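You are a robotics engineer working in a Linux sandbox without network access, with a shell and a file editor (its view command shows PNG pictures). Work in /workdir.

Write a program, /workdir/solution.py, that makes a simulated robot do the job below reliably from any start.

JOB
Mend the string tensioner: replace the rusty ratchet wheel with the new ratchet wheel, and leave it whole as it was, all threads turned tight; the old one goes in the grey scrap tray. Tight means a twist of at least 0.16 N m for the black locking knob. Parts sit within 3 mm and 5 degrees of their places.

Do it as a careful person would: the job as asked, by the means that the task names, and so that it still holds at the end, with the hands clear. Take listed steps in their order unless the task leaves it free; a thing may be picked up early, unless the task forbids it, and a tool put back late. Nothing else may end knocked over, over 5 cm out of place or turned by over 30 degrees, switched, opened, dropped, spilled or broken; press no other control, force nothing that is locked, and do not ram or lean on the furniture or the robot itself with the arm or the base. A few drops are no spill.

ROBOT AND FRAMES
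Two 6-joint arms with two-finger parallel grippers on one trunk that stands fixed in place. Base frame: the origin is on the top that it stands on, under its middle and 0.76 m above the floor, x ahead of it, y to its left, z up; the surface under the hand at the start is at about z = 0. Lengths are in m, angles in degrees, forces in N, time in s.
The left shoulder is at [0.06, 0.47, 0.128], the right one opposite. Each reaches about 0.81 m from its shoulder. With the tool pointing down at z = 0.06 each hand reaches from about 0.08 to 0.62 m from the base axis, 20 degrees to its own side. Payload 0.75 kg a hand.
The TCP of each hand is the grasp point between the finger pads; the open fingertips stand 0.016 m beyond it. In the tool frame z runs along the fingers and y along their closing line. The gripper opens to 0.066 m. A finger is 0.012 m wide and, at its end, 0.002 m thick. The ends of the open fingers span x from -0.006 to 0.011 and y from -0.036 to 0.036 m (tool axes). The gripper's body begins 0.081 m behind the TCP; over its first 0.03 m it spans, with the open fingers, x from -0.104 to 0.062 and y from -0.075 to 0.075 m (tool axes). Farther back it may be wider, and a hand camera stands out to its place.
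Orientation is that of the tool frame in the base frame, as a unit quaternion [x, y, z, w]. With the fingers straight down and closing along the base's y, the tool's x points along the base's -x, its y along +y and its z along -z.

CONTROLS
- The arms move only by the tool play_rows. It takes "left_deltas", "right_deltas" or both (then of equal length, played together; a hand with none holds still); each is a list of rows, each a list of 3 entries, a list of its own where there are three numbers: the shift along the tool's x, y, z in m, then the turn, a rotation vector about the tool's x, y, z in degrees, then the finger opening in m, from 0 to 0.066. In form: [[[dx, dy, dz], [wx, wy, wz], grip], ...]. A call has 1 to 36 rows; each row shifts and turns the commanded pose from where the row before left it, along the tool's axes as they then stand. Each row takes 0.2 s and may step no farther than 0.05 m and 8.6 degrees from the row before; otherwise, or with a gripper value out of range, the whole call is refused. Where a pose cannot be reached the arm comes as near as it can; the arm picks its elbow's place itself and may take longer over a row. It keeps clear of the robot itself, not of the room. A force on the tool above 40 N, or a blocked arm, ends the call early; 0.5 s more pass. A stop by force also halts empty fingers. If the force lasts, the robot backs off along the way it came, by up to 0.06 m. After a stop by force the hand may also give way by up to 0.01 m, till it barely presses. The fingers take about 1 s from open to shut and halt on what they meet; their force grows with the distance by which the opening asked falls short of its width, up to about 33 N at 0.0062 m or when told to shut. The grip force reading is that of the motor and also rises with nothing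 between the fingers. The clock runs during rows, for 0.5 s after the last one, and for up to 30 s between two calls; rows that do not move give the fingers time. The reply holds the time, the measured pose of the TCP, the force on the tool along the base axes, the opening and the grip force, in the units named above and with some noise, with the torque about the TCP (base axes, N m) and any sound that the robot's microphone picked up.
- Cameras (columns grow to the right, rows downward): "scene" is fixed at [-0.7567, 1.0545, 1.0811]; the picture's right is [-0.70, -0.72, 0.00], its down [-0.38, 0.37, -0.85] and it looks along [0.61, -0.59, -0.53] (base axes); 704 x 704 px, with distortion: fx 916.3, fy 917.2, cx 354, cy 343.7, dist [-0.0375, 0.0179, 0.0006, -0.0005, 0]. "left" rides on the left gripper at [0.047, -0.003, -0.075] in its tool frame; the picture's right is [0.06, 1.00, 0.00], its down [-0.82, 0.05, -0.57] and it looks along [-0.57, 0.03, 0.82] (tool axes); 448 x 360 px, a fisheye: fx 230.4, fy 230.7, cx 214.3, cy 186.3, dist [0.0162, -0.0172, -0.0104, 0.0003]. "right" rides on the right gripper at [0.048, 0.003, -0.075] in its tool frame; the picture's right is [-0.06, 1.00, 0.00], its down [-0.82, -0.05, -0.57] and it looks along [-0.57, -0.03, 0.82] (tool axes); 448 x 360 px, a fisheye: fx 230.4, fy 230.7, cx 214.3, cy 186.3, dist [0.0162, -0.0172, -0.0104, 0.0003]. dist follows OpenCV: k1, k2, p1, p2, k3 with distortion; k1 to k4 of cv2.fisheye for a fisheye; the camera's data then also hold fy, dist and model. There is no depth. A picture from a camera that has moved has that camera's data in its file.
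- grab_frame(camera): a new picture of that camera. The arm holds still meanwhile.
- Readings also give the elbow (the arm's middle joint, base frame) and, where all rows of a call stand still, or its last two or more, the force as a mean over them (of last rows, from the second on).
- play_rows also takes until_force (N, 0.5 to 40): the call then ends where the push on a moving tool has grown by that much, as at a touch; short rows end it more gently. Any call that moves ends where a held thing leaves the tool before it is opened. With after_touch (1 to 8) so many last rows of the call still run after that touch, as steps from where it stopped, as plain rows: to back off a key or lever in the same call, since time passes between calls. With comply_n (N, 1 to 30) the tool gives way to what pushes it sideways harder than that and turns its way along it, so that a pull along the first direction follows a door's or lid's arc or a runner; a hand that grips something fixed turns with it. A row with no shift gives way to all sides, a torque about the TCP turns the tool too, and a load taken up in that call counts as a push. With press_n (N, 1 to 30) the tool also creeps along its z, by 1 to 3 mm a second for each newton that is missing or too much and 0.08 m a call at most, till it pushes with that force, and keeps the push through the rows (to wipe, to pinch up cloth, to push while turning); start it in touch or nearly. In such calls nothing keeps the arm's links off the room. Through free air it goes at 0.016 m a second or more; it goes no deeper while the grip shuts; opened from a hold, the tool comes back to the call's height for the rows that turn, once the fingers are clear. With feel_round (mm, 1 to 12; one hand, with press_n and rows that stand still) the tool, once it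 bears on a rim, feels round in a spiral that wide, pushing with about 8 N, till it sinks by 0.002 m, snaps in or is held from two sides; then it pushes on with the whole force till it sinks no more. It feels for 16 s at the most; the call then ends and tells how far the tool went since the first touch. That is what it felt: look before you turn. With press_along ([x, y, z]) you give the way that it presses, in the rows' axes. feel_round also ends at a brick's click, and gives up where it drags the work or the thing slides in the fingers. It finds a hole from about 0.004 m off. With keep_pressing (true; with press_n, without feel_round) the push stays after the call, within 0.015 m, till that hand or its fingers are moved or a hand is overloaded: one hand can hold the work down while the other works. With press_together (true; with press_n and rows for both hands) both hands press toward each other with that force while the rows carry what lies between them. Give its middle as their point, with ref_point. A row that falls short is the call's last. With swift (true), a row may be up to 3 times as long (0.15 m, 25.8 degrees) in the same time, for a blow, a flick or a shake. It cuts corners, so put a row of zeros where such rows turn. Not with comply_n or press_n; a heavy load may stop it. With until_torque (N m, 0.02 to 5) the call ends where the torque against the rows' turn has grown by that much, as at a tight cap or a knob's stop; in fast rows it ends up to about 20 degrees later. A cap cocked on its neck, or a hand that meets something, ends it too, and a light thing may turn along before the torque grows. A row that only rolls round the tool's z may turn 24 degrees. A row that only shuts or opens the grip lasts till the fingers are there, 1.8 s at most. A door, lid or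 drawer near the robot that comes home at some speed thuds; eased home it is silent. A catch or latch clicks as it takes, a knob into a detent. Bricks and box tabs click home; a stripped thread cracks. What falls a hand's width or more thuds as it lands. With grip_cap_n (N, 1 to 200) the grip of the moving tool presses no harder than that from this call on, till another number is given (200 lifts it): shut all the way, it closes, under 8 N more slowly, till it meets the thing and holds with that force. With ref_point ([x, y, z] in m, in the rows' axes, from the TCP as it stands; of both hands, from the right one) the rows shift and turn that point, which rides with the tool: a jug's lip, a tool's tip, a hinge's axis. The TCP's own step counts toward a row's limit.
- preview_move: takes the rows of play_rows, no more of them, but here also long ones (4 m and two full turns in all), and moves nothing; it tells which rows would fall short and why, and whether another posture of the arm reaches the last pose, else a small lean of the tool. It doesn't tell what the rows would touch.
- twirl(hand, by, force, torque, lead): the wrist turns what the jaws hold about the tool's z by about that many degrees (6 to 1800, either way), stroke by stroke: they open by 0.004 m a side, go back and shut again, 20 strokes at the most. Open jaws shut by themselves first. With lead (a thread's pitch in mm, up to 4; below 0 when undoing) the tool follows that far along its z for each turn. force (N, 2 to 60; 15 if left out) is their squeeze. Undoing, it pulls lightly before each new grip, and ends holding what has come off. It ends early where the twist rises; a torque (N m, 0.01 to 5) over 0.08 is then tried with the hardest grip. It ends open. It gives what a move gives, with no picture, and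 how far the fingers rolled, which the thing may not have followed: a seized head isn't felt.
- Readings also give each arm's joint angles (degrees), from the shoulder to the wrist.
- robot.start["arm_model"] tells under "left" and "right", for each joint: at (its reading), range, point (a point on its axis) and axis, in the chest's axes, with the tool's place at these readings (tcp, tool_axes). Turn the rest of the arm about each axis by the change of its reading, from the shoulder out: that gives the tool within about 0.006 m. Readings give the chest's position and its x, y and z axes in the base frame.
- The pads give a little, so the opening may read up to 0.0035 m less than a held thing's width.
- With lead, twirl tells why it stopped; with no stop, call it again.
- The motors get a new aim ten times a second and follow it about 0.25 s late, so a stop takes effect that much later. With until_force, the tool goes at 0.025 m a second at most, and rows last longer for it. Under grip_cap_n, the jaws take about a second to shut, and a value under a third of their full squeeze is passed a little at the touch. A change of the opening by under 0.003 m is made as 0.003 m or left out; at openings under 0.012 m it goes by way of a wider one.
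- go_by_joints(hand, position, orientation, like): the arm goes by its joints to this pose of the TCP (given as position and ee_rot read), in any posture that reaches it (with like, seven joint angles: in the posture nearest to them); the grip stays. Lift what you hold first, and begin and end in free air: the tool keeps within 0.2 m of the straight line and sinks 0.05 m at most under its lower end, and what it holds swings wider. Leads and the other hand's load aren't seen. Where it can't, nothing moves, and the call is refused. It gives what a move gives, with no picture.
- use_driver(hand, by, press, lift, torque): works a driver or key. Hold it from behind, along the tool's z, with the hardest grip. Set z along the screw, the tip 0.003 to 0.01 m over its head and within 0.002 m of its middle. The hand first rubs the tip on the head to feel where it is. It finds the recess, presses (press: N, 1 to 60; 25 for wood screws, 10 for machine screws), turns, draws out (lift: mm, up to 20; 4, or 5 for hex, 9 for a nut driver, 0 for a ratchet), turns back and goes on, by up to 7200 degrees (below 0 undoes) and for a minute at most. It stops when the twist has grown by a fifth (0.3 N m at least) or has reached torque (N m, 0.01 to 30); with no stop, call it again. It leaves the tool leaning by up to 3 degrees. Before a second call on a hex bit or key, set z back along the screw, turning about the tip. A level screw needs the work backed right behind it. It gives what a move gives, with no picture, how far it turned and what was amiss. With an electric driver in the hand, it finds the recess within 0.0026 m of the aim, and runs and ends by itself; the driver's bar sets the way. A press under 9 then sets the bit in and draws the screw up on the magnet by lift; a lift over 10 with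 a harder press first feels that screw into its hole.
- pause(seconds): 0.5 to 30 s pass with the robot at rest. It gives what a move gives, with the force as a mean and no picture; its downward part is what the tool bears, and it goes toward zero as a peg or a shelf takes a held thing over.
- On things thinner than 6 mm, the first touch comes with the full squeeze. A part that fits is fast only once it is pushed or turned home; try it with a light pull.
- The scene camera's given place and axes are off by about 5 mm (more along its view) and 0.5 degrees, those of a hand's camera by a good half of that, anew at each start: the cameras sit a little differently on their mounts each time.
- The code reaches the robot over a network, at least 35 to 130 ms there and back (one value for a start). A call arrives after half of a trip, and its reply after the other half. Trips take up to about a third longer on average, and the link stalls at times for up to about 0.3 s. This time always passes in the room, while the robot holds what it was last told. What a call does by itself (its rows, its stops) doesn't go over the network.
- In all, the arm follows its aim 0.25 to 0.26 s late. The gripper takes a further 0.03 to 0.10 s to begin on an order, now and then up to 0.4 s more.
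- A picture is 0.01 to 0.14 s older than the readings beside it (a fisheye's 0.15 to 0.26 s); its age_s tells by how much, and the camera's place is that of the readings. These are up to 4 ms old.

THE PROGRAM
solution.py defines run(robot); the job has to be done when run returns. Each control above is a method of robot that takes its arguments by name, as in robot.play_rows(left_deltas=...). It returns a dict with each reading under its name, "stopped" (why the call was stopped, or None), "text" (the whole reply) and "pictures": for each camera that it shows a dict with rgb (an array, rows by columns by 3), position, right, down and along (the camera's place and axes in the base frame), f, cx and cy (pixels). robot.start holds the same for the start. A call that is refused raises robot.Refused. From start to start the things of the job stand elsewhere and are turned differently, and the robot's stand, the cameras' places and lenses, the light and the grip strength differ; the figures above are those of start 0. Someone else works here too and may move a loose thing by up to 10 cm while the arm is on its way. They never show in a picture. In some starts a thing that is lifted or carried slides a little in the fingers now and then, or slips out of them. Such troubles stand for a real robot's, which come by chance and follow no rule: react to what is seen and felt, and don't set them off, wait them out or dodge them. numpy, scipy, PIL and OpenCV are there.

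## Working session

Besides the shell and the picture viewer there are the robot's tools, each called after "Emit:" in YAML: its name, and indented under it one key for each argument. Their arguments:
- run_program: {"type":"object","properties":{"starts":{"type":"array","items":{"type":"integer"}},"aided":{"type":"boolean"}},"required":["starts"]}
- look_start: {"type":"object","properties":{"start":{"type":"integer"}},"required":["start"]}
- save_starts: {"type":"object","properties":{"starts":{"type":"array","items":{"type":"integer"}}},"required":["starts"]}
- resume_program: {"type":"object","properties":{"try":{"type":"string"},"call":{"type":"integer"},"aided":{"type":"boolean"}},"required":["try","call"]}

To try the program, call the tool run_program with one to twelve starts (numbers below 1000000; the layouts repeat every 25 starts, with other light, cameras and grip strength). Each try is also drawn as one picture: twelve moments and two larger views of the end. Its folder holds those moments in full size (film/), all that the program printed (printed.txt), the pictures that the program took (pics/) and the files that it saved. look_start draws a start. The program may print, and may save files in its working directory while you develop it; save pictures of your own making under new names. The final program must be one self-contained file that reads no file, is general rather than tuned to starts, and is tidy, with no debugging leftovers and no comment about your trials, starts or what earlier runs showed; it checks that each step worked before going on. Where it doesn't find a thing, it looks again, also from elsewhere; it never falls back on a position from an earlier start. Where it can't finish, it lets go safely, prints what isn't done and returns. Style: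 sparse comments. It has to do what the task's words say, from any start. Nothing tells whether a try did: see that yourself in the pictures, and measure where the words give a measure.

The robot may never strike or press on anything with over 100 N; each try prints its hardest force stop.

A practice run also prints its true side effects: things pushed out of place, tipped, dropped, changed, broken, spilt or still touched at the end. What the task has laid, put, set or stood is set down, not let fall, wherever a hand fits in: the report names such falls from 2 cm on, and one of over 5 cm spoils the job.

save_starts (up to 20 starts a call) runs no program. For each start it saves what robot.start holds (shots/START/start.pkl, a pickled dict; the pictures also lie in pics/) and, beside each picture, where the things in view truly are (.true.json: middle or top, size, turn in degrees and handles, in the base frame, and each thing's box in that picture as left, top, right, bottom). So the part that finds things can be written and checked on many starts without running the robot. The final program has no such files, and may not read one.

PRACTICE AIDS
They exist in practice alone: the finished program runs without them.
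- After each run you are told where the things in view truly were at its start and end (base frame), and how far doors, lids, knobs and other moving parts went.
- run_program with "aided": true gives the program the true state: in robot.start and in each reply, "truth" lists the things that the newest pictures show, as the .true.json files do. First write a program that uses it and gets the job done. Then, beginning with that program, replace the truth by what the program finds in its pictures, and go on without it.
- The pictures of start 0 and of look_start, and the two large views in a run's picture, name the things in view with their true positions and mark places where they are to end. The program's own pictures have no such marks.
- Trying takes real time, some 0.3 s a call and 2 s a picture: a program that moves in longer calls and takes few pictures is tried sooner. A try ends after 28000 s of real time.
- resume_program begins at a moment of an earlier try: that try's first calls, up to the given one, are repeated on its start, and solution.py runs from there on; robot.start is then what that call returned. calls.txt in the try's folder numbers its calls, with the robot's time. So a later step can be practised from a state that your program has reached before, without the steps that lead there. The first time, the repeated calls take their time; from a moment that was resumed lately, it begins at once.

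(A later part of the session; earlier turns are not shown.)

```bash
cd /workdir && cat src/b_view.py src/c_edges.py src/d_calibrate.py
```

```text
class Grid:
    """A level raster: columns run along x, rows along y."""

    def __init__(self, low, high, cell):
        self.low, self.cell = np.array(low, float), cell
        self.x, self.y = np.meshgrid(np.arange(low[0], high[0], cell, dtype=np.float32),
                                     np.arange(low[1], high[1], cell, dtype=np.float32))

    def points(self, z):
        return np.dstack([self.x, self.y, np.full_like(self.x, z)])

    def place(self, cells):
        return self.low + self.cell * np.asarray(cells, float)

    def cells(self, xy):
        return (np.asarray(xy)[..., :2] - self.low) / self.cell


TABLE = Grid((-0.05, -0.6), (0.6, 0.55), 0.001)


class View:
    """A hand camera's picture with its true pose."""

    def __init__(self, picture, arm):
        self.arm, self.width = arm, arm.width
        self.rgb = np.asarray(picture["rgb"], np.float32)
        self.gray = cv2.cvtColor(self.rgb, cv2.COLOR_RGB2GRAY)
        self.tone = np.sqrt(self.rgb * (100 / max(np.median(self.gray), 10)) + 8)
        self.soft = cv2.GaussianBlur(self.tone, (0, 0), 0.6)
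        self.f = np.array([picture["f"], picture["fy"]], np.float32)
        self.c = np.array([picture["cx"], picture["cy"]], np.float32)
        self.k = [float(k) for k in picture["dist"]]
        R, t = given_pose(picture)
        tool = R @ arm.eye_R.T
        self.q = arm.ik(t - tool @ arm.eye_t, tool, arm.q)
        self.place(arm.errors)
        self.free = self.clear_of_fingers()

    def pose(self, errors):
        p, R = self.arm.true_pose(self.q, errors)
        return R @ rot(errors[11:14]) @ self.arm.eye_R, p + R @ (self.arm.eye_t + errors[14:]), p, R

    def place(self, errors):
        self.R, self.t, self.tool_p, self.tool_R = self.pose(errors)

    def bent(self, angle):
        a2, k = angle * angle, self.k
        return 1 + a2 * (k[0] + a2 * (k[1] + a2 * (k[2] + a2 * k[3])))

    def project(self, points):
        points = np.asarray(points)
        c = (points - self.t.astype(points.dtype)) @ self.R.astype(points.dtype)
        r = np.hypot(c[..., 0], c[..., 1]) + 1e-9
        angle = np.arctan2(r, c[..., 2])
        pixels = c[..., :2] * (angle * self.bent(angle) / r)[..., None] * self.f + self.c
        return np.where((angle < 1.25)[..., None], pixels, -99)

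    def rays(self, pixels):
        a = (np.asarray(pixels, float) - self.c) / self.f
        d = np.linalg.norm(a, axis=-1) + 1e-12
        angle = d.copy()
        for _ in range(8):
            angle = d / self.bent(angle)
        return np.concatenate([a * (np.sin(angle) / d)[..., None], np.cos(angle)[..., None]], -1) @ self.R.T

    def on_level(self, pixels, z):
        rays = self.rays(pixels)
        return self.t + rays * ((z - self.t[2]) / rays[..., 2:])

    def sample(self, image, points, how=cv2.INTER_LINEAR):
        u = self.project(points).astype(np.float32)
        return cv2.remap(image, u[..., 0], u[..., 1], how)

    def clear_of_fingers(self):
        free = np.zeros(self.gray.shape, np.uint8)
        cv2.circle(free, tuple(int(c) for c in self.c), 245, 1, -1)
        half = self.width / 2
        for side in (-1, 1):
            finger = np.array([[x, side * (half + y), z] for x, y, z in (
                (0.012, -0.002, 0.019), (0.012, 0.006, 0.019), (-0.008, -0.002, 0.019), (-0.008, 0.006, 0.019),
                (0.014, -0.002, -0.04), (0.014, 0.03, -0.03), (0.014, 0.045, -0.05), (-0.03, -0.002, -0.07),
                (0.005, -0.002, -0.07), (-0.01, 0.05, -0.07))])
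            pixels = self.project(self.tool_p + finger @ self.tool_R.T)
            corner = [[free.shape[1] * (side > 0), y] for y in (170, free.shape[0])]
            hull = cv2.convexHull(np.vstack([pixels[pixels[:, 0] != -99], corner]).astype(np.int32))
            cv2.fillConvexPoly(free, hull, 0)
        return free

    def without(self, points):
        """The same view, with what lies behind these points left out."""
        view, pixels = copy.copy(self), self.project(points)
        view.free = cv2.fillConvexPoly(self.free.copy(), cv2.convexHull(pixels.astype(np.int32)), 0)
        return view

    def flatten(self):
        """Lays the picture on the table, with even contrast."""
        points = TABLE.points(0.0)
        near = np.hypot(TABLE.x - self.t[0], TABLE.y - self.t[1]) < 1.5 * self.t[2]
        seen = ((self.sample(self.free, points, cv2.INTER_NEAREST) > 0) & near).astype(np.float32)
        gray = cv2.GaussianBlur(self.sample(self.gray, points), (0, 0), 0.8)
        weight = cv2.blur(seen, (25, 25)) + 1e-3
        gray = (gray - cv2.blur(gray * seen, (25, 25)) / weight) * seen
        gray /= np.sqrt(np.abs(cv2.blur(gray * gray, (25, 25))) / weight + 25)
        self.flat = np.clip(128 + 50 * gray, 0, 255).astype(np.uint8)
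        self.flat_seen = cv2.erode(seen.astype(np.uint8), np.ones((17, 17), np.uint8))


class Outline:
    """Points on a thing's edges, in its own axes, with the way each edge runs (anticlockwise round the thing).

    side 1 marks lower edges, seen where the wall faces the camera, -1 upper edges, which stand
    out where it faces away, 0 edges seen all round. rough is how far the true edge strays.
    """

    def __init__(self, points, ways, side=0, rough=0.0):
        self.points, self.ways = np.array(points), np.array(ways)
        self.normals = np.cross(self.ways, UP)
        self.side, self.rough = side + np.zeros(len(points)), rough + np.zeros(len(points))

    def __add__(self, other):
        return Outline(*(np.concatenate([getattr(self, name), getattr(other, name)])
                         for name in ("points", "ways", "side", "rough")))

    def raised(self, z):
        return Outline(self.points + UP * z, self.ways, self.side, self.rough)


def ring(radius, z=0.0, side=0, rough=0.0):
    a = np.linspace(0, 2 * np.pi, int(24 + 2400 * radius), endpoint=False)
    return Outline(np.c_[radius * np.cos(a), radius * np.sin(a), z + 0 * a], np.c_[-np.sin(a), np.cos(a), 0 * a],
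                   side, rough)


def line(a, b, side=0, gap=0.003):
    a, b = np.array(a), np.array(b)
    n = int(np.linalg.norm(b - a) / gap) + 1
    return Outline(np.linspace(a, b, n + 2)[1:-1], [unit(b - a)] * n, side)


def rectangle(length, width, z=0.0, side=0, corner=0.008):
    x, y = length / 2, width / 2
    edges = [line([s * x, s * (corner - y), z], [s * x, s * (y - corner), z], side)
             + line([s * (x - corner), s * y, z], [s * (corner - x), s * y, z], side) for s in (1, -1)]
    return edges[0] + edges[1]


def level_edges(view, grid, z):
    """Edge directions (as doubled angles) of a picture laid on the level z, and where it shows that level."""
    points = grid.points(z)
    seen = view.sample(view.free, points, cv2.INTER_NEAREST) > 0
    seen &= np.hypot(grid.x - view.t[0], grid.y - view.t[1]) < 1.7 * (view.t[2] - z)
    seen = cv2.erode(seen.astype(np.uint8), np.ones((3, 3), np.uint8)).astype(np.float32)
    image = cv2.GaussianBlur(view.sample(view.tone, points), (0, 0), 0.7)
    gx, gy = (cv2.Sobel(image, cv2.CV_32F, 1 - k, k, scale=0.125) for k in (0, 1))
    power = (gx * gx + gy * gy).sum(2)
    scale = seen / (power + cv2.blur(power, (5, 5)) + 0.02) * 1.6
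    return (gx * gx - gy * gy).sum(2) * scale, 2 * (gx * gy).sum(2) * scale, seen


def outline_votes(edges, grid, outline, yaw=0.0):
    """For each cell as the outline's middle: the share of it that edges bear out, and the share in sight."""
    points, normals = (a @ rot(UP * yaw).T for a in (outline.points, outline.normals))
    cells = points[:, :2] / grid.cell
    half = int(np.abs(cells).max()) + 2
    low = np.floor(cells).astype(int)
    weights = (normals[:, 0] ** 2 - normals[:, 1] ** 2, 2 * normals[:, 0] * normals[:, 1], np.ones(len(cells)))
    maps = []
    for image, weight in zip(edges, weights):
        kernel = np.zeros((2 * half + 1, 2 * half + 1), np.float32)
        for corner in ((0, 0), (0, 1), (1, 0), (1, 1)):
            share = np.prod(1 - np.abs(low + corner - cells), axis=1)
            np.add.at(kernel, (half + low[:, 1] + corner[1], half + low[:, 0] + corner[0]), weight * share)
        maps.append(cv2.filter2D(image, -1, kernel / len(cells), borderType=cv2.BORDER_CONSTANT))
    return maps[0] + maps[1], maps[2]


def peaks(score, grid, count=5, apart=0.015):
    score, found = score.copy(), []
    for _ in range(count):
        row, column = np.unravel_index(np.argmax(score), score.shape)
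        found.append((grid.place([column, row]), float(score[row, column])))
        cv2.circle(score, (int(column), int(row)), int(apart / grid.cell), -9.0, -1)
    return found


def edges_across(view, outline, p, R, reach):
    """Edges that cross the outline's normals within reach pixels.

    Gives, for each point in sight: how a change of pose moves it, its roughness in pixels, and
    the places and strengths of the edges along its normal.
    """
    points, normals = p + outline.points @ R.T, outline.normals @ R.T
    facing = (unit(view.t - points) * normals).sum(1)
    keep = (facing * outline.side >= 0) & (view.sample(view.free, points[None], cv2.INTER_NEAREST)[0] > 0)
    if keep.sum() < 4:
        return None
    points = points[keep]
    u = view.project(points)
    slopes = np.stack([view.project(points + 1e-5 * axis) - u for axis in R.T], 2) / 1e-5
    along = unit(np.einsum("nij,nj->ni", slopes, outline.ways[keep]))
    across = along[:, ::-1] * [1, -1]
    shift = np.einsum("ni,nij->nj", across, slopes)
    steps = np.arange(-reach - 1.5, reach + 1.6, 0.5)
    lanes = []
    for lane in (-1.2, 0.0, 1.2):
        pixels = (u[:, None] + across[:, None] * steps[:, None] + lane * along[:, None]).astype(np.float32)
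        lanes.append(cv2.remap(view.soft, pixels[..., 0], pixels[..., 1], cv2.INTER_LINEAR,
                               borderMode=cv2.BORDER_REPLICATE))
    profile = sum(lanes) / 3
    rise = np.linalg.norm(profile[:, 4:] - profile[:, :-4], axis=2) / 2
    sideways = np.linalg.norm(lanes[2] - lanes[0], axis=2)[:, 3:-3] / 2.4
    before, top, after = rise[:, :-2], rise[:, 1:-1], rise[:, 2:]
    places = steps[3:-3] + 0.25 * np.clip((after - before) / (2 * top - before - after + 1e-9), -1, 1)
    strengths = (top > before) * (top >= after) * top ** 2 / (top ** 2 + 4 * sideways ** 2 + 0.25 ** 2)
    rough = outline.rough[keep] * np.abs((shift * outline.normals[keep]).sum(1))
    return np.c_[shift, np.cross(outline.points[keep], shift)], rough, places, strengths ** 2, np.flatnonzero(keep)


def fit_outline(views, outline, p, R, spread, reach=6):
    """Moves a pose till its outline lies on edges; spread is how freely, along and about its own axes.

    Gives the pose, the share of the outline in sight that edges bear out, and the share in sight.
    """
    spread, moved = np.array(spread, float), np.zeros(6)
    for reach, blurs in ((reach, (reach / 2, reach / 3, reach / 4)), (4, (1.5, 1.2, 1.0)), (3, (0.8, 0.6, 0.6))):
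        found = [e for e in (edges_across(view, outline, p, R, reach) for view in views) if e]
        if not found:
            return p, R, 0.0, 0.0
        J, rough, places, strengths, _ = (np.concatenate(a) for a in zip(*found))
        J, step = J * spread, np.zeros(6)
        for blur in np.repeat(blurs, 3):
            width = np.hypot(blur, rough)
            pull = strengths * np.exp(-0.5 * ((places - (J @ step)[:, None]) / width[:, None]) ** 2)
            mass = pull.sum(1) + 1e-9
            weight = mass / (mass + 0.15) / width ** 2 / 4
            aim = (pull * places).sum(1) / mass
            step = np.linalg.solve(J.T @ (J * weight[:, None]) + np.eye(6), J.T @ (weight * aim) - moved)
        moved += step
        p, R = p + R @ (step * spread)[:3], R @ rot((step * spread)[3:])
    whole = len(outline.side) - np.abs(outline.side).sum() / 2
    return p, R, float(np.sqrt(pull.max(1)).mean()), len(J) / len(views) / whole


def shared_rays(a, b, levels):
    """Rays, in camera axes, to spots of the cloth that two views both show."""
    both = a.flat_seen & b.flat_seen
    if both.sum() < 3000:
        return None
    here = cv2.goodFeaturesToTrack(a.flat, 200, 0.15, 8, mask=both, blockSize=9)
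    if here is None:
        return None
    there, found, unlike = cv2.calcOpticalFlowPyrLK(a.flat, b.flat, here, None, winSize=(17, 17), maxLevel=levels)
    good = (found[:, 0] > 0) & (unlike[:, 0] < 14)
    if good.sum() < 20:
        return None
    here, there = here[good, 0], there[good, 0]
    _, flat = cv2.findHomography(here, there, cv2.RANSAC, 1.0)
    if flat is None or flat.sum() < 20:
        return None
    return [unit(np.c_[TABLE.place(c[flat[:, 0] > 0]), np.zeros(flat.sum())] - v.t) @ v.R
            for c, v in ((here, a), (there, b))]


def table_misses(pose_a, rays_a, pose_b, rays_b):
    """How far apart matched rays meet the table, as an angle."""
    spots, reach = [], []
    for (R, t), rays in ((pose_a, rays_a), (pose_b, rays_b)):
        rays = rays @ R.T
        reach.append(-t[2] / rays[:, 2:])
        spots.append(t[:2] + rays[:, :2] * reach[-1])
    return ((spots[0] - spots[1]) / np.hypot(*reach)).ravel()


def fingertips_seen(views):
    """Where the fingertips lie in the camera's axes, from views that were all taken with open fingers."""
    view = copy.copy(views[0])
    view.soft = np.median([other.soft for other in views], 0).astype(np.float32)
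    view.free = np.ones_like(view.free)
    half = np.mean([other.width for other in views]) / 2 + 0.0002
    fingers = [line([0.0071, s * half, 0.016], [-0.001, s * half, 0.016], gap=0.0007)
               + line([-0.0023, s * half, 0.014], [-0.0088, s * half, -0.024], gap=0.0015)
               + line([0.0086, s * (half + 0.002), 0.0136], [0.0134, s * (half + 0.0164), -0.014], gap=0.0012)
               for s in (-1, 1)]
    shifts = [[x, y, 0.0] for x in (-0.003, 0.003) for y in (-0.003, 0.003)]
    fits = [fit_outline([view], fingers[0] + fingers[1], view.tool_p + view.tool_R @ shift, view.tool_R,
                        [0.004] * 3 + [0] * 3, reach=12) for shift in shifts]
    p, R, borne, _ = max(fits, key=lambda fit: fit[2])
    return (p + R @ TIPS - view.t) @ view.R if borne > 0.6 else None


def calibrate(arm, views):
    """Finds the arm's errors with which all views agree on the cloth and show the fingers where they are."""
    spread = np.r_[np.radians([0.6, 0.6, 3, 3, 3, 0.5, 0.5, 1e-3]), 1e-6, 1e-6, 0.002, np.radians([0.3] * 3), [0.003] * 3]
    tips = fingertips_seen(views)
    for levels in (3, 2, 0):
        for view in views:
            view.flatten()
        pairs = [(i, j, shared_rays(views[i], views[j], levels)) for i in range(len(views)) for j in range(i)]
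        pairs = [pair for pair in pairs if pair[2]]
        if len(pairs) < len(views) - 1:
            return False

        def misses(x):
            poses = [view.pose(x * spread) for view in views]
            e = np.concatenate([table_misses(poses[i][:2], a, poses[j][:2], b) for i, j, (a, b) in pairs]) / 0.002
            R, t, tool_p, tool_R = poses[0]
            off = [] if tips is None else ((tool_p + tool_R @ TIPS - t) @ R - tips) / 0.00005
            return np.r_[e / (1 + e * e) ** 0.25, off, 4 * x]

        fit = least_squares(misses, arm.errors / spread, max_nfev=25)
        arm.errors = fit.x * spread
        for view in views:
            view.place(arm.errors)
    arm.read(arm.reply)
    arm.fit = (len(pairs), np.median(np.abs(fit.fun)), tips is not None)  #DEV
    return np.median(np.abs(fit.fun)) < 0.8


def bare_cloth(views):
    """Where views from different places agree on the table's level, so that nothing stands there."""
    def mean(image):
        return cv2.blur(image, (21, 21))

    for view in views:
        view.flatten()
    flats = [cv2.GaussianBlur(view.flat.astype(np.float32) - 128, (0, 0), 1.0) for view in views]
    flats = [flat / np.sqrt(mean(flat * flat) + 30) for flat in flats]
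    bare = np.zeros(TABLE.x.shape, np.uint8)
    for i, a in enumerate(views):
        for j, b in enumerate(views[:i]):
            if apart(a.t, b.t) > 0.06:
                bare |= (mean(flats[i] * flats[j]) > 0.55) & a.flat_seen & b.flat_seen
    return bare
```

```bash
cd /workdir && cat src/e_things.py src/tj.py src/z_dev.py; cat brief.sh calls.py replay.py off.py sheet.py
```

```text
CHROMA = np.array([[1, -1, 0], [1, 1, -2]], np.float32).T / np.sqrt([2, 6], dtype=np.float32)
GREY = (-0.02, -0.1)
SPINDLE_TIP = 0.121


class Part:
    """A round part. Its pose (p, R) is that of the middle of its top face."""

    def __init__(self, name, seat, height, radius, depth, face, colour, rims, shades=(0.4, 5.0)):
        self.name, self.seat, self.height, self.radius = name, seat, height, radius
        self.face, self.colour, self.shades = face, np.array(colour, np.float32), shades
        # Where its top lies in the hand. The knob, which has no hole, sits on the wrist's axis.
        self.grip = TIPS * [face[0] > 0, 0, 1] - UP * depth
        self.outline = rims + ring(0.0052) if face[0] else rims
        self.p, self.R = None, LEVEL

    def hull(self, p, R, margin=0.0):
        rim = ring(self.radius + margin).points[::4]
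        return p + np.vstack([rim, rim - UP * self.height]) @ R.T

    def likeness(self, rgb):
        """How well colours match the part's, however bright; glare may wash them out."""
        chroma = np.log(rgb + 12) @ CHROMA
        share = np.clip(chroma @ self.colour / (self.colour @ self.colour), 0.6, 1.3)
        return np.exp(-0.5 * ((chroma - share[..., None] * self.colour) ** 2).sum(-1) / 0.12 ** 2)

    def face_colours(self, view, p, R):
        points = np.stack([p + ring(0.01).points * r / 0.01 @ R.T for r in np.linspace(*self.face, 4)])
        seen = view.sample(view.free, points, cv2.INTER_NEAREST) > 0
        return view.sample(view.rgb, points)[seen] if seen.mean() > 0.4 else None

    def face_match(self, view, p, R):
        rgb = self.face_colours(view, p, R)
        return 0.0 if rgb is None else float(self.likeness(rgb).mean())

    def shade_match(self, view, p, R):
        """Whether the face is about as light as the part's, beside the rest of the picture."""
        rgb = self.face_colours(view, p, R)
        shade = 1.0 if rgb is None else (np.median(rgb.mean(1)) + 1) / (np.median(view.gray) + 1)
        return min(1.0, shade / self.shades[0], self.shades[1] / shade)

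    def fit(self, views, p, R, spread, reach=8):
        """The nearby pose that the views bear out best, and how well, from 0 to 1."""
        p, R, borne, seen = fit_outline(views, self.outline, p, R, spread, reach)
        colour = max(self.face_match(view, p, R) for view in views)
        return p, R, borne * min(1.0, colour / 0.5, seen / 0.5)

    def candidates(self, view, count=5):
        """Places that look like the part's face."""
        z = self.height + 0.006
        grid = Grid(view.t[:2] - 1.3 * (view.t[2] - z), view.t[:2] + 1.3 * (view.t[2] - z), 0.0015)
        points = grid.points(z)
        seen = (view.sample(view.free, points, cv2.INTER_NEAREST) > 0).astype(np.float32)
        rgb = cv2.GaussianBlur(view.sample(view.rgb, points), (0, 0), 0.7)
        light = np.log(rgb.mean(2) + 12)
        slope = np.hypot(*np.gradient(light))
        even = (self.likeness(rgb) / (1 + (slope / 0.08) ** 2)).astype(np.float32)
        distance = np.hypot(*np.mgrid[-25:26, -25:26]) * grid.cell

        def mean(image, inner, outer):
            kernel = ((distance >= inner) & (distance <= outer)).astype(np.float32)
            return cv2.filter2D(image * seen, -1, kernel / kernel.sum(), borderType=cv2.BORDER_CONSTANT)

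        score = mean(even, *self.face) - 0.5 * mean(even, self.radius + 0.003, self.radius + 0.009)
        if self.face[0]:
            score *= 0.6 + np.clip(mean(light, 0.007, 0.011) - mean(light, 0.0, 0.005), 0.0, 0.8)
        score *= mean(seen, 0.0, 0.012) > 0.95
        return [at(xy, z) for xy, value in peaks(score, grid, count) if value > 0.1]

    def seek(self, view):
        """Poses, with their scores, in which the part may be lying somewhere in a view."""
        found = []
        for p in self.candidates(view):
            fits = [self.fit([view], view.on_level(view.project(p), self.height + z), LEVEL,
                             [0.004] * 3 + [0.15, 0.15, 0]) for z in (0.0, 0.01, 0.02)]
            p, R, score = max(fits, key=lambda fit: fit[2])
            if p[2] > self.height - 0.012:
                found.append((p, R, score * self.shade_match(view, p, R)))
        return sorted(found, key=lambda fit: -fit[2])


def make_parts():
    teeth = ring(0.0134) + ring(0.0246, -0.0043, rough=0.001)
    wheel = dict(seat=0.03, height=0.015, radius=0.026, depth=0.0125, face=(0.007, 0.021), rims=teeth)
    return (
        Part("rusty ratchet wheel", colour=(0.23, 0.2), **wheel),
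        Part("new ratchet wheel", colour=GREY, **wheel),
        Part("brass drum half", 0.045, 0.014, 0.024, 0.0125, (0.007, 0.017), (0.19, 0.78),
             ring(0.0193) + ring(0.0239, -0.0048) + ring(0.0236, -0.014, 1)),
        Part("blue drum half", 0.059, 0.014, 0.024, 0.0115, (0.007, 0.021), (-0.4, -0.8),
             ring(0.0237, 0.0, -1) + ring(0.0238, -0.01, 1)),
        Part("white nylon collar", 0.073, 0.016, 0.013, 0.0125, (0.0068, 0.0112), GREY,
             ring(0.0128, 0.0, -1) + ring(0.0129, -0.016, 1), shades=(1.8, 20.0)),
        Part("red hand wheel", 0.089, 0.018, 0.0255, 0.014, (0.007, 0.022), (0.67, 0.32),
             ring(0.0254, 0.0, -1) + ring(0.0256, -0.0126, 1)),
        Part("black locking knob", 0.108, 0.025, 0.0167, 0.0135, (0.0, 0.014), GREY,
             ring(0.0165, 0.0, -1) + ring(0.0161, -0.0176, 1), shades=(0.01, 0.8)))


class Box:
    """A rectangular thing standing on the table, known by its upper edge."""

    def __init__(self, name, length, width, height, side, corner):
        self.name, self.size, self.height = name, np.array([length, width]), height
        self.outline = rectangle(length, width, 0.0, side, corner)
        self.edge = rectangle(length, width, 0.0, 0, 0.0)
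        self.p, self.R = None, LEVEL

    @property
    def yaw(self):
        return np.arctan2(self.R[1, 0], self.R[0, 0])

    def fit(self, views, p, R, reach=6):
        p, R, borne, seen = fit_outline(views, self.outline, p, R, [0.003, 0.003, 0, 0, 0, 0.04], reach)
        return p, R, borne * min(1.0, seen * len(views) / 0.4)

    def distance(self, xy, margin=0.0):
        local = (np.asarray(xy)[..., :2] - self.p[:2]) @ self.R[:2, :2]
        return np.linalg.norm(np.maximum(np.abs(local) - self.size / 2 - margin, 0.0), axis=-1)

    def seek(self, views, around, span):
        """Poses within span of a place, with their scores, the best first."""
        grid = Grid(around[:2] - span - self.size[0], around[:2] + span + self.size[0], 0.002)
        edges = [sum(maps) for maps in zip(*(level_edges(view, grid, self.height) for view in views))]
        near = np.hypot(grid.x - around[0], grid.y - around[1]) < span
        guesses = []
        for yaw in np.radians(np.arange(0, 180, 3)):
            votes, seen = outline_votes(edges, grid, self.edge, yaw)
            guesses += [(score, tuple(xy), yaw) for xy, score in peaks(near * votes / (seen + 0.5), grid, 2, 0.03)]
        distinct = []
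        for _, xy, yaw in sorted(guesses, reverse=True):
            if len(distinct) < 8 and all(apart(xy, a) > 0.012 or abs(wrap(yaw - b, np.pi)) > 0.15 for a, b in distinct):
                distinct.append((xy, yaw))
        return sorted((self.fit(views, at(xy, self.height), rot(UP * yaw)) for xy, yaw in distinct),
                      key=lambda fit: -fit[2])

NOTES = []
RESUME = None
def test(robot):
    job = Job(robot); robot.job = job
    def note(*a):
        line = '%3d %5.0f ' % (robot.n, robot.t) + ' '.join(str(x) for x in a); NOTES.append(line)
        open('notes.txt', 'a').write(line + '\n')
    def mm(v): return '[' + ' '.join('%.1f' % (x * 1000) for x in v) + ']'
    def deg(v): return '[' + ' '.join('%.1f' % np.degrees(x) for x in v) + ']'
    def tr(part):
        x = robot.truth.get(part.name)
        return '' if not x else 'T%s t%s' % (mm(x['centre']), x['tilt'])
    last = {}
    fit = Part.fit
    def spy_fit(s, *a, **k):
        r = fit(s, *a, **k); last['q'] = max(r[2], last.get('q', 0) if last.get('n') == robot.n else 0); last['n'] = robot.n; return r
    Part.fit = spy_fit
    def after(cls, name, say):
        f = getattr(cls, name)
        def g(*a, **k):
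            try: r = f(*a, **k)
            except Trouble as e:
                note('!!', name, repr(e), 'q %.2f' % last.get('q', 0)); raise
            t = say(r, *a)
            if t: note(name, t)
            return r
        setattr(cls, name, g)
    after(Job, 'survey', lambda r, j, arm, *a: '%s %s %s yaw %.1f base %s q %.2f %s' % (arm.side, arm.fit, mm(r[1]), np.degrees(r[2]), mm(j.base.p), last['q'], deg(arm.errors[:5])))
    after(Job, 'find_things', lambda r, j: 'tray %s new %s %s board %s' % (mm(j.tray.p), mm(j.new.p), tr(j.new), j.board.p is not None and mm(j.board.p)))
    after(Job, 'refit', lambda r, j, part, *a: '%s %s tilt %s moved %.1f q %.2f %s' % (part.name[:9], mm(part.p), deg(part.R[:2, 2]), r * 1000, last['q'], tr(part)))
    after(Job, 'in_hand', lambda r, j, arm: '%s %s held %s tilt %s w %.1f F %s q %.2f %s' % (arm.holds.name[:9], mm(arm.holds.p), mm(arm.holds.held_p - arm.holds.grip), deg(arm.holds.held_R[:2, 2]), arm.width * 1000, np.round(arm.force), last['q'], tr(arm.holds)))
    after(Job, 'lower', lambda r, j, arm, p, R: '%s off %s F %s' % (r, mm(arm.p - p), np.round(arm.force)))
    after(Arm, 'aim', lambda r, arm, p, R: 'off %s' % mm(arm.p - p))
    after(Arm, 'send', lambda r, arm, *a: r and '%s %s F %s' % (r[8:18] + r[32:60], mm(arm.p), np.round(arm.force)))
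    after(Arm, 'roll', lambda r, arm, a: a * (1 if job.new.p is not None and job.on_spindle(job.new) else -1) > 0 and '%s F %s Tz %s q6 %.0f' % (mm(arm.p), np.round(arm.force), arm.reply[arm.side + '_ft_torque'][2], np.degrees(arm.q[5])))
    def dump(k):
        pickle.dump(dict(k=k, errors={a.side: a.errors for a in job.arms}, trim={a.side: a.trim for a in job.arms}, start=robot.start, spindle=job.spindle, bare=job.bare,
            active=job.active and job.active.side, things=[(x.p, x.R) for x in job.parts + (job.base, job.tray, job.board)]), open('state_%03d.pkl' % robot.n, 'wb'))
    def stepped(r, j, part, step):
        k = j.steps().index((part, step)) + 1; dump(k); return '===== %d %s %s' % (k, part.name, tr(part))
    after(Job, 'persist', stepped)
    srch = Job.search
    def limited(j, part):
        last['s'] = last.get('s', 0) + 1
        if last['s'] > 5: raise Trouble('dev limit')
        return srch(j, part)
    Job.search = limited
    after(Job, 'find_things', lambda r, j: dump(0))
    after(Job, 'search', lambda r, j, part: '%s %s %s' % (part.name, mm(part.p), tr(part)))
    after(Job, 'confirm', lambda r, j, part, p, R: '%s %s %s q %.2f %s' % (part.name[:9], mm(p), r, last['q'], tr(part)))
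    after(Job, 'locate', lambda r, j, box, *a: '%s %s %s' % (box.name, mm(box.p), tr(box)))
    tw = robot.twirl
    def twirl(**k):
        r = tw(**k); note('twirl', r['stopped'], r['text'].split('chest axes')[1][55:].strip().replace('\n', ' ')); return r
    robot.twirl = twirl
    try:
        if RESUME:
            S = pickle.load(open(RESUME, 'rb')); now = robot.start; robot.start = S['start']; Job.__init__(job, robot)
            robot.n = int(RESUME[-7:-4]); now = robot.pause(seconds=0.5)
            for a in job.arms: a.errors, a.trim = S['errors'][a.side], S['trim'][a.side]; a.read(now); a.sync()
            job.spindle, job.bare, job.active = S['spindle'], S['bare'], S['active'] and getattr(job, S['active'])
            for x, (p, R) in zip(job.parts + (job.base, job.tray, job.board), S['things']): x.p, x.R = p, R
            for part, step in job.steps()[S['k']:]: job.persist(part, step)
            job.retire(job.active)
        else: job.run()
        print('done')
    finally:
        robot.grab_frame(camera='scene')
        pickle.dump({n: x for n, x in robot.truth.items()}, open('truth.pkl', 'wb'))


import pickle, time, traceback
np.set_printoptions(precision=2, suppress=True, linewidth=200)
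class Spy:
    def __init__(s, robot):
        s._r = robot; s.log = []; s.start = robot.start; s.Refused = robot.Refused; s.n = 0; s.t = 0; s.truth = {}
        s.note(robot.start)
    def note(s, r):
        for x in r.get('truth', []) or []: s.truth[x['name']] = x
    def __getattr__(s, name):
        f = getattr(s._r, name)
        def g(**k):
            r = f(**k); s.n += 1; s.t = r.get('time', s.t)
            s.log.append((name, k, r)); s.note(r)
            return r
        return g
def run(robot):
    spy = Spy(robot)
    try:
        test(spy)
    except Exception:
        t = traceback.format_exc(); open("trace.txt", "w").write(t); print(t.splitlines()[-1], [l.split()[-1] for l in t.splitlines() if "File" in l and l.split()[-1] != "g"])
    finally:
        pickle.dump((robot.start, spy.log), open('log.pkl', 'wb'))
#!/bin/bash
for d in /workdir/runs/$1*; do echo "## $(basename $d)"; grep -E '!!|search|locate|twirl|lower False' $d/notes.txt | cut -c1-${2:-170} | head -${3:-9}; tail -1 $d/notes.txt | cut -c1-130; done
import sys,glob,pickle,numpy as np
np.set_printoptions(precision=1,suppress=True,linewidth=200)
d=glob.glob('runs/'+sys.argv[1])[0];st,log=pickle.load(open(d+'/log.pkl','rb'))
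h=sys.argv[4] if len(sys.argv)>4 else 'right'
for n in range(int(sys.argv[2]),min(int(sys.argv[3]),len(log))+1):
    name,k,r=log[n-1]
    if name=='grab_frame': print(n,'pic');continue
    rows=k.get('right_deltas',k.get('left_deltas',[]))
    print(n,name[:5],len(rows),'dz %.1f'%(sum(x[0][2] for x in rows)*1000),{a:b for a,b in k.items() if 'deltas' not in a and a not in('position','orientation')} or '','t',r['time'],np.array(r[h+'_position'])*1000,np.array(r[h+'_wrist_force']),'w %.1f'%(r[h+'_gripper_width']*1000),(r['stopped'] or '')[:60])
import pickle,glob,importlib.util,os,sys,io,contextlib,numpy as np
np.set_printoptions(precision=1,suppress=True,linewidth=200)
class End(BaseException): pass
def replay(run,patch=None,upto=10**9):
    d=glob.glob('/workdir/runs/'+run)[0]
    spec=importlib.util.spec_from_file_location('sol',d+'/solution.py');m=importlib.util.module_from_spec(spec);spec.loader.exec_module(m)
    st,log=pickle.load(open(d+'/log.pkl','rb'))
    class R:
        start=st;Refused=RuntimeError;n=0;truth={}
        def __getattr__(s,name):
            def g(**k):
                if s.n>=min(len(log),upto) or log[s.n][0]!=name: raise End()
                s.n+=1
                for x in log[s.n-1][2].get('truth',[]) or []: s.truth[x['name']]=x
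                return log[s.n-1][2]
            return g
    r=R();r.truth={}
    if patch: patch(m,r)
    job=m.Job(r)
    try:
        with contextlib.redirect_stdout(io.StringIO()): job.run()
    except (End,m.Trouble): pass
    return m,job,r
import pickle,glob,numpy as np,cv2,time
from core import *
np.set_printoptions(precision=2,suppress=True,linewidth=200)
class Fake:
    def __init__(s,st): s.start=st
def load(run):
    d=(glob.glob(f'/workdir/runs/{run}')+glob.glob(f'/workdir/runs/{run}*'))[0]
    st,log=pickle.load(open(d+'/log.pkl','rb'))
    arms={h:Arm(Fake(st),h) for h in ('left','right')}
    V=[];truth={}
    for n,(name,k,r) in enumerate(log):
        for x in r.get('truth',[]) or []: truth[x['name']]=x
        if 'time' in r:
            for a in arms.values(): a.read(r)
        if name=='grab_frame' and k['camera']!='scene':
            v=View(r['pictures'][k['camera']],arms[k['camera']]);v.n=n+1;v.truth=dict(truth);V.append(v)
    return arms,V,st,log
def save(ims,out='/workdir/v/a.png',cols=None):
    ims=[np.clip(i,0,255).astype(np.uint8) for i in ims]
    ims=[i if i.ndim==3 else np.dstack([i]*3) for i in ims]
    cols=cols or len(ims);h=max(i.shape[0] for i in ims);w=max(i.shape[1] for i in ims)
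    W=np.zeros((h*((len(ims)+cols-1)//cols),w*cols,3),np.uint8)
    for k,i in enumerate(ims): W[k//cols*h:k//cols*h+i.shape[0],k%cols*w:k%cols*w+i.shape[1]]=i
    cv2.imwrite(out,W[...,::-1])

def views_of(run):
    """All views of a job run with the run's own calibration (from state pickle or recomputed)."""
    arms,V,st,log=load(run)
    d=(glob.glob(f'/workdir/runs/{run}')+glob.glob(f'/workdir/runs/{run}*'))[0]
    f=sorted(glob.glob(d+'/state_*.pkl'))
    if f:
        S=pickle.load(open(f[0],'rb'))
        for h in arms: arms[h].errors=S['errors'][h]
    else:
        for h in arms: calibrate(arms[h],[v for v in V if v.arm is arms[h]][:9])
    for v in V: v.place(v.arm.errors)
    # offset from the true frame to each arm's frame, by the knob
    knob=make_parts()[-1];off={}
    for h in arms:
        vs=[v for v in V if v.arm is arms[h]][7:9];c=np.array(vs[-1].truth['black locking knob']['centre'])
        best=max((knob.fit(vs,at(c[:2]+[dx,dy],.133),LEVEL,[.003,.003,.001,0,0,0]) for dx in(-.01,0,.01) for dy in (-.01,0,.01)),key=lambda f:f[2])
        off[h]=at(best[0]-c,0)
    for v in V: v.off=off[v.arm.side]
    return arms,V,st,log
import sys,glob,os
from PIL import Image, ImageDraw
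def sheet(files,out='v/a.png',cols=3,crop=None,scale=1.0):
    ims=[]
    for f in files:
        im=Image.open(f).convert('RGB')
        if crop: im=im.crop(crop)
        im=im.resize((int(im.width*scale),int(im.height*scale)),Image.LANCZOS)
        ImageDraw.Draw(im).text((3,3),os.path.basename(f)[:-4],fill='yellow'); ims.append(im)
    w,h=ims[0].size
    W=Image.new('RGB',(w*min(cols,len(ims)),h*((len(ims)+cols-1)//cols)))
    for i,im in enumerate(ims): W.paste(im.resize((w,h)),((i%cols)*w,(i//cols)*h))
    W.save(out)
if __name__=='__main__':
    run=glob.glob('runs/'+sys.argv[1]+'*')[0]
    fs=sorted(f for f in glob.glob(run+'/pics/*.png') if 'scene' not in f and '000_' not in f)
    sel=eval('fs'+sys.argv[2]) if sys.argv[2][0]=='[' else [glob.glob(run+'/pics/%03d_*.png'%int(n))[0] for n in sys.argv[2].split(',')]
    sheet(sel,cols=int(sys.argv[3]) if len(sys.argv)>3 else 3,scale=float(sys.argv[4]) if len(sys.argv)>4 else 1,crop=eval(sys.argv[5]) if len(sys.argv)>5 else None)
```

```bash
cd /workdir && cut -c1-210 runs/017_start24/notes.txt | awk '/===== 6/{f=1} f' | head -70
```

```text
167   323 persist ===== 6 rusty ratchet wheel T[291.0 -323.0 12.0] t0
170   330 refit new ratch [221.4 225.4 27.2] tilt [0.0 0.0] moved 6.0 q 0.57 T[223.0 224.0 16.0] t0
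172   333 refit new ratch [222.6 225.2 23.1] tilt [0.0 0.0] moved 4.3 q 0.59 T[223.0 224.0 16.0] t0
174   337 lower True off [-3.2 -1.6 2.4] F [ 0. -1.  5.]
175   337 refit new ratch [222.7 225.4 23.2] tilt [0.0 0.0] moved 0.2 q 0.56 T[223.0 224.0 16.0] t0
177   342 lower True off [-3.4 -1.2 2.7] F [ 0. -1.  4.]
178   342 refit new ratch [222.4 225.7 23.4] tilt [0.0 0.0] moved 0.5 q 0.55 T[223.0 224.0 16.0] t0
180   347 lower True off [-4.1 -0.3 2.9] F [-0. -1.  5.]
181   347 refit new ratch [222.5 225.7 23.8] tilt [0.0 0.0] moved 0.4 q 0.54 T[223.0 224.0 16.0] t0
191   377 confirm new ratch [222.1 224.2 26.9] True q 0.58 T[223.0 224.0 16.0] t0
191   377 search new ratchet wheel [222.5 225.3 23.5] T[223.0 224.0 16.0] t0
193   379 refit new ratch [222.5 225.7 22.9] tilt [0.0 0.0] moved 0.6 q 0.58 T[223.0 224.0 16.0] t0
195   383 lower True off [-4.8 0.3 2.9] F [ 0. -1.  4.]
196   383 refit new ratch [222.6 225.9 23.7] tilt [0.0 0.0] moved 0.8 q 0.56 T[223.0 224.0 16.0] t0
198   388 lower True off [-5.1 -0.3 3.7] F [-0. -1.  4.]
199   388 refit new ratch [222.5 226.0 23.5] tilt [0.0 0.0] moved 0.3 q 0.56 T[223.0 224.0 16.0] t0
201   392 lower True off [-4.5 -1.0 3.4] F [ 0. -1.  4.]
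202   392 refit new ratch [222.4 226.1 23.5] tilt [0.0 0.0] moved 0.2 q 0.57 T[223.0 224.0 16.0] t0
212   423 confirm new ratch [223.3 224.5 18.4] True q 0.57 T[223.0 224.0 16.0] t0
212   423 search new ratchet wheel [222.4 225.7 23.2] T[223.0 224.0 16.0] t0
214   425 refit new ratch [222.8 225.2 22.7] tilt [0.0 0.0] moved 0.8 q 0.59 T[223.0 224.0 16.0] t0
216   430 lower True off [-5.4 -2.2 4.0] F [ 0. -1.  4.]
217   430 refit new ratch [222.8 225.9 23.5] tilt [0.0 0.0] moved 1.1 q 0.54 T[223.0 224.0 16.0] t0
219   434 lower True off [-4.5 -1.1 4.9] F [-0. -1.  4.]
220   434 refit new ratch [222.9 225.5 23.4] tilt [0.0 0.0] moved 0.4 q 0.58 T[223.0 224.0 16.0] t0
222   439 lower True off [-4.7 -0.8 3.3] F [ 0. -1.  5.]
223   439 refit new ratch [222.6 225.7 23.4] tilt [0.0 0.0] moved 0.3 q 0.55 T[223.0 224.0 16.0] t0
233   469 confirm new ratch [221.8 223.7 31.1] True q 0.58 T[223.0 224.0 16.0] t0
233   469 search new ratchet wheel [222.5 225.4 23.8] T[223.0 224.0 16.0] t0
235   472 refit new ratch [222.8 225.4 23.2] tilt [0.0 0.0] moved 0.6 q 0.57 T[223.0 224.0 16.0] t0
237   476 lower True off [-4.5 -1.7 1.8] F [ 0. -1.  4.]
238   476 refit new ratch [222.7 225.6 23.8] tilt [0.0 0.0] moved 0.6 q 0.52 T[223.0 224.0 16.0] t0
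240   481 lower True off [-4.3 -2.3 3.1] F [-0. -1.  4.]
241   481 refit new ratch [222.6 225.8 23.7] tilt [0.0 0.0] moved 0.3 q 0.53 T[223.0 224.0 16.0] t0
243   486 lower True off [-5.2 -0.7 1.7] F [ 0. -1.  4.]
244   486 refit new ratch [222.7 225.7 23.8] tilt [0.0 0.0] moved 0.2 q 0.51 T[223.0 224.0 16.0] t0
254   515 confirm new ratch [223.3 224.4 18.5] True q 0.57 T[223.0 224.0 16.0] t0
254   515 search new ratchet wheel [222.6 225.5 23.5] T[223.0 224.0 16.0] t0
256   517 refit new ratch [222.8 225.5 22.7] tilt [0.0 0.0] moved 0.8 q 0.60 T[223.0 224.0 16.0] t0
258   522 lower True off [-7.7 -2.1 2.3] F [ 0. -1.  4.]
259   522 refit new ratch [222.7 225.8 23.3] tilt [0.0 0.0] moved 0.7 q 0.56 T[223.0 224.0 16.0] t0
261   526 lower True off [-7.2 -2.2 2.7] F [-0. -1.  4.]
262   526 refit new ratch [222.5 225.5 23.5] tilt [0.0 0.0] moved 0.3 q 0.56 T[223.0 224.0 16.0] t0
265   532 send in row 9 (e force on the tool changed  [216.6 222.6 31.9] F [0. 0. 2.]
265   532 lower True off [-8.1 -1.0 4.8] F [0. 0. 2.]
266   532 refit new ratch [223.4 225.1 23.6] tilt [0.0 0.0] moved 0.9 q 0.52 T[224.0 223.0 16.0] t0
276   562 confirm new ratch [222.5 223.6 27.4] True q 0.57 T[224.0 223.0 16.0] t0
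276   562 search new ratchet wheel [223.2 224.9 23.7] T[224.0 223.0 16.0] t0
278   564 refit new ratch [222.8 225.6 22.9] tilt [0.0 0.0] moved 1.1 q 0.58 T[224.0 223.0 16.0] t0
280   568 lower True off [0.7 -1.0 -0.2] F [ 1. -1.  4.]
281   568 refit new ratch [222.3 225.5 24.1] tilt [0.0 0.0] moved 1.3 q 0.57 T[224.0 223.0 16.0] t0
286   579 in_hand new ratch [159.1 37.4 54.5] held [-0.0 -0.2 -1.8] tilt [2.6 -0.0] w 51.6 F [ 0. -0.  2.] q 0.55 T[159.0 37.0 47.0] t1
289   584 send in row 9 (e force on the tool changed  [161.7 37.1 17.1] F [ 0. -0.  9.]
290   586 lower True off [-0.8 0.0 1.4] F [-0.  1.  8.]
293   589 refit new ratch [161.7 39.1 16.0] tilt [0.0 0.0] moved 1.2 q 0.62 T[162.0 38.0 8.0] t0
296   602 refit new ratch [161.3 40.3 13.5] tilt [0.0 0.0] moved 2.8 q 0.61 T[162.0 38.0 8.0] t0
299   607 send in row 10 the force on the tool change [160.3 43.2 16.1] F [-1. -1.  8.]
299   607 lower True off [-1.2 -0.1 -0.9] F [-1. -1.  8.]
300   607 refit new ratch [161.4 40.2 14.4] tilt [0.0 0.0] moved 0.9 q 0.58 T[162.0 38.0 8.0] t0
305   616 in_hand new ratch [170.8 -109.3 148.0] held [-0.5 0.8 -1.5] tilt [1.0 0.1] w 50.0 F [2. 7. 1.] q 0.54 T[171.0 -112.0 141.0] t1
309   625 aim off [1.8 0.6 0.1]
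311   628 send in row 6 (he force on the tool changed [171.8 -106.3 137.1] F [-0. -1.  8.]
313   629 in_hand new ratch [173.4 -111.0 138.2] held [1.7 0.4 -4.5] tilt [1.6 0.2] w 50.0 F [-0.  0.  8.] q 0.55 T[173.0 -111.0 129.0] t0
315   631 in_hand new ratch [173.5 -110.6 152.3] held [1.8 0.4 -4.9] tilt [0.5 0.3] w 50.0 F [-1.  1. -7.] q 0.55 T[173.0 -111.0 142.0] t1
319   641 aim off [-1.4 -0.1 0.2]
321   644 send in row 12 the force on the tool change [168.8 -104.6 122.9] F [-1. -1.  6.]
323   646 in_hand new ratch [170.7 -109.0 123.9] held [1.7 0.4 -4.7] tilt [0.8 0.5] w 50.0 F [-0. -1.  8.] q 0.57 T[170.0 -109.0 114.0] t0
325   651 send in row 18 the force on the tool change [168.3 -105.5 46.9] F [0. 0. 7.]
328   654 send in row 3 (he force on the tool changed [168.3 -105.5 46.8] F [0. 0. 8.]
330   657 lower True off [-0.9 -0.8 4.9] F [-2. -6. 19.]
```

```bash
cd /workdir && cut -c1-230 runs/017_start2/notes.txt | awk '/===== 11/{f=1} f'; echo; cut -c1-200 runs/017_start17/notes.txt | awk '/===== 6/{f=1} f' | head -30
```

```text
270   530 persist ===== 11 red hand wheel T[200.0 -21.0 98.0] t0
272   534 refit black loc [118.5 -219.2 24.7] tilt [0.0 0.0] moved 0.6 q 0.72 T[112.0 -216.0 13.0] t0
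274   538 lower True off [0.8 -0.4 0.7] F [1. 1. 4.]
275   538 refit black loc [118.5 -220.0 25.4] tilt [0.0 0.0] moved 1.1 q 0.68 T[112.0 -216.0 13.0] t0
280   551 in_hand black loc [209.1 -27.4 168.8] held [-1.3 -0.3 -0.5] tilt [0.2 -0.0] w 32.7 F [ -5. -12.  -5.] q 0.69 T[199.0 -23.0 156.0] t1
284   560 aim off [1.1 -0.4 0.6]
286   564 send in row 9 (he force on the tool changed [209.8 -24.2 141.9] F [-0. -3.  8.]
288   565 in_hand black loc [210.2 -25.9 141.6] held [-1.2 -0.6 -1.6] tilt [-2.2 0.1] w 32.7 F [-1. -1.  7.] q 0.75 T[200.0 -22.0 128.0] t0
289   570 roll [209.5 -23.4 140.1] F [1. 1. 8.] Tz 0.06 q6 162
295   582 roll [209.2 -24.4 144.1] F [ 2.  6. -2.] Tz 0.04 q6 162
301   594 roll [209.4 -24.4 142.3] F [ 1.  3. -3.] Tz 0.06 q6 162
307   605 roll [209.3 -24.3 142.6] F [ 4. 11.  1.] Tz 0.03 q6 162
313   617 roll [209.1 -25.4 135.6] F [ 1. -0.  7.] Tz 0.07 q6 162
319   630 roll [209.3 -24.8 139.3] F [ 1. -1.  4.] Tz 0.06 q6 162
326   643 send in row 9 (he torque grew by the amount [208.9 -25.2 136.0] F [-0. -1.  7.]
326   643 roll [208.9 -25.2 136.0] F [-0. -1.  7.] Tz -0.01 q6 26
327   678 twirl the twist at the wrist rose to the torque asked for ingers rolled: 11.0 strokes: 2 stopped: the twist at the wrist rose to the torque asked for
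331   682 refit black loc [208.9 -24.7 134.5] tilt [-0.8 -1.6] moved 1.6 q 0.73 T[200.0 -21.0 120.0] t0
331   682 persist ===== 12 black locking knob T[200.0 -21.0 120.0] t0

162   315 persist ===== 6 rusty ratchet wheel T[336.0 -357.0 12.0] t0
165   324 refit new ratch [308.1 138.0 29.1] tilt [7.8 -17.6] moved 5.5 q 0.43 T[295.0 156.0 14.0] t16
167   326 refit new ratch [308.8 137.9 25.0] tilt [8.1 -17.5] moved 4.1 q 0.49 T[295.0 156.0 14.0] t16
169   330 lower True off [0.2 -0.4 -1.8] F [-1.  0.  2.]
170   330 refit new ratch [308.9 138.5 24.4] tilt [8.1 -17.1] moved 0.9 q 0.50 T[295.0 156.0 14.0] t16
175   339 in_hand new ratch [160.8 -8.1 53.8] held [0.8 0.9 -1.1] tilt [2.5 0.2] w 50.3 F [ 0. -0.  1.] q 0.61 T[153.0 1.0 43.0] t4
178   344 send in row 9 (e force on the tool changed  [161.4 -12.8 20.5] F [-0.  1.  7.]
179   345 lower True off [-0.5 -1.0 4.2] F [0. 1. 8.]
182   348 refit new ratch [161.3 -9.7 17.1] tilt [0.0 0.0] moved 1.3 q 0.55 T[153.0 1.0 8.0] t0
185   359 !! refit Lost(<<run_path>.Part object at 0x7fed78bec910>) q 0.08
195   388 confirm new ratch [101.1 -31.1 16.3] True q 0.58 T[92.0 -25.0 8.0] t0
195   388 search new ratchet wheel [100.2 -31.4 16.9] T[92.0 -25.0 8.0] t0
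197   390 refit new ratch [99.8 -31.3 15.9] tilt [0.0 0.0] moved 1.1 q 0.62 T[92.0 -25.0 8.0] t0
199   392 lower True off [1.2 3.8 35.3] F [0. 1. 3.]
200   392 refit new ratch [99.5 -31.0 14.9] tilt [0.0 0.0] moved 1.0 q 0.63 T[92.0 -25.0 8.0] t0
202   397 lower True off [0.5 4.5 36.2] F [0. 1. 4.]
203   397 refit new ratch [99.6 -31.1 14.6] tilt [0.0 0.0] moved 0.4 q 0.61 T[92.0 -25.0 8.0] t0
205   402 lower True off [-0.5 3.3 34.3] F [0. 2. 4.]
206   402 refit new ratch [99.4 -31.7 14.3] tilt [0.0 0.0] moved 0.8 q 0.61 T[92.0 -25.0 8.0] t0
216   434 confirm new ratch [100.5 -31.2 16.6] True q 0.56 T[92.0 -25.0 8.0] t0
216   434 search new ratchet wheel [100.2 -31.1 16.8] T[92.0 -25.0 8.0] t0
218   436 refit new ratch [99.5 -30.7 14.4] tilt [0.0 0.0] moved 2.5 q 0.60 T[92.0 -25.0 8.0] t0
221   440 send in row 1 (he force on the tool changed [97.8 -24.5 86.6] F [-0.  0.  3.]
222   442 lower True off [0.4 2.9 36.7] F [1. 2. 4.]
223   442 refit new ratch [99.7 -31.2 14.4] tilt [0.0 0.0] moved 0.6 q 0.61 T[92.0 -25.0 8.0] t0
225   448 lower True off [-0.9 2.8 38.3] F [-0.  1.  4.]
226   448 refit new ratch [99.4 -31.2 14.7] tilt [0.0 0.0] moved 0.4 q 0.61 T[92.0 -25.0 8.0] t0
228   453 lower True off [-0.6 2.8 37.5] F [-0.  1.  4.]
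229   453 refit new ratch [99.5 -31.3 14.9] tilt [0.0 0.0] moved 0.3 q 0.60 T[92.0 -25.0 8.0] t0
239   485 confirm new ratch [100.9 -31.2 16.7] True q 0.59 T[92.0 -25.0 8.0] t0
```

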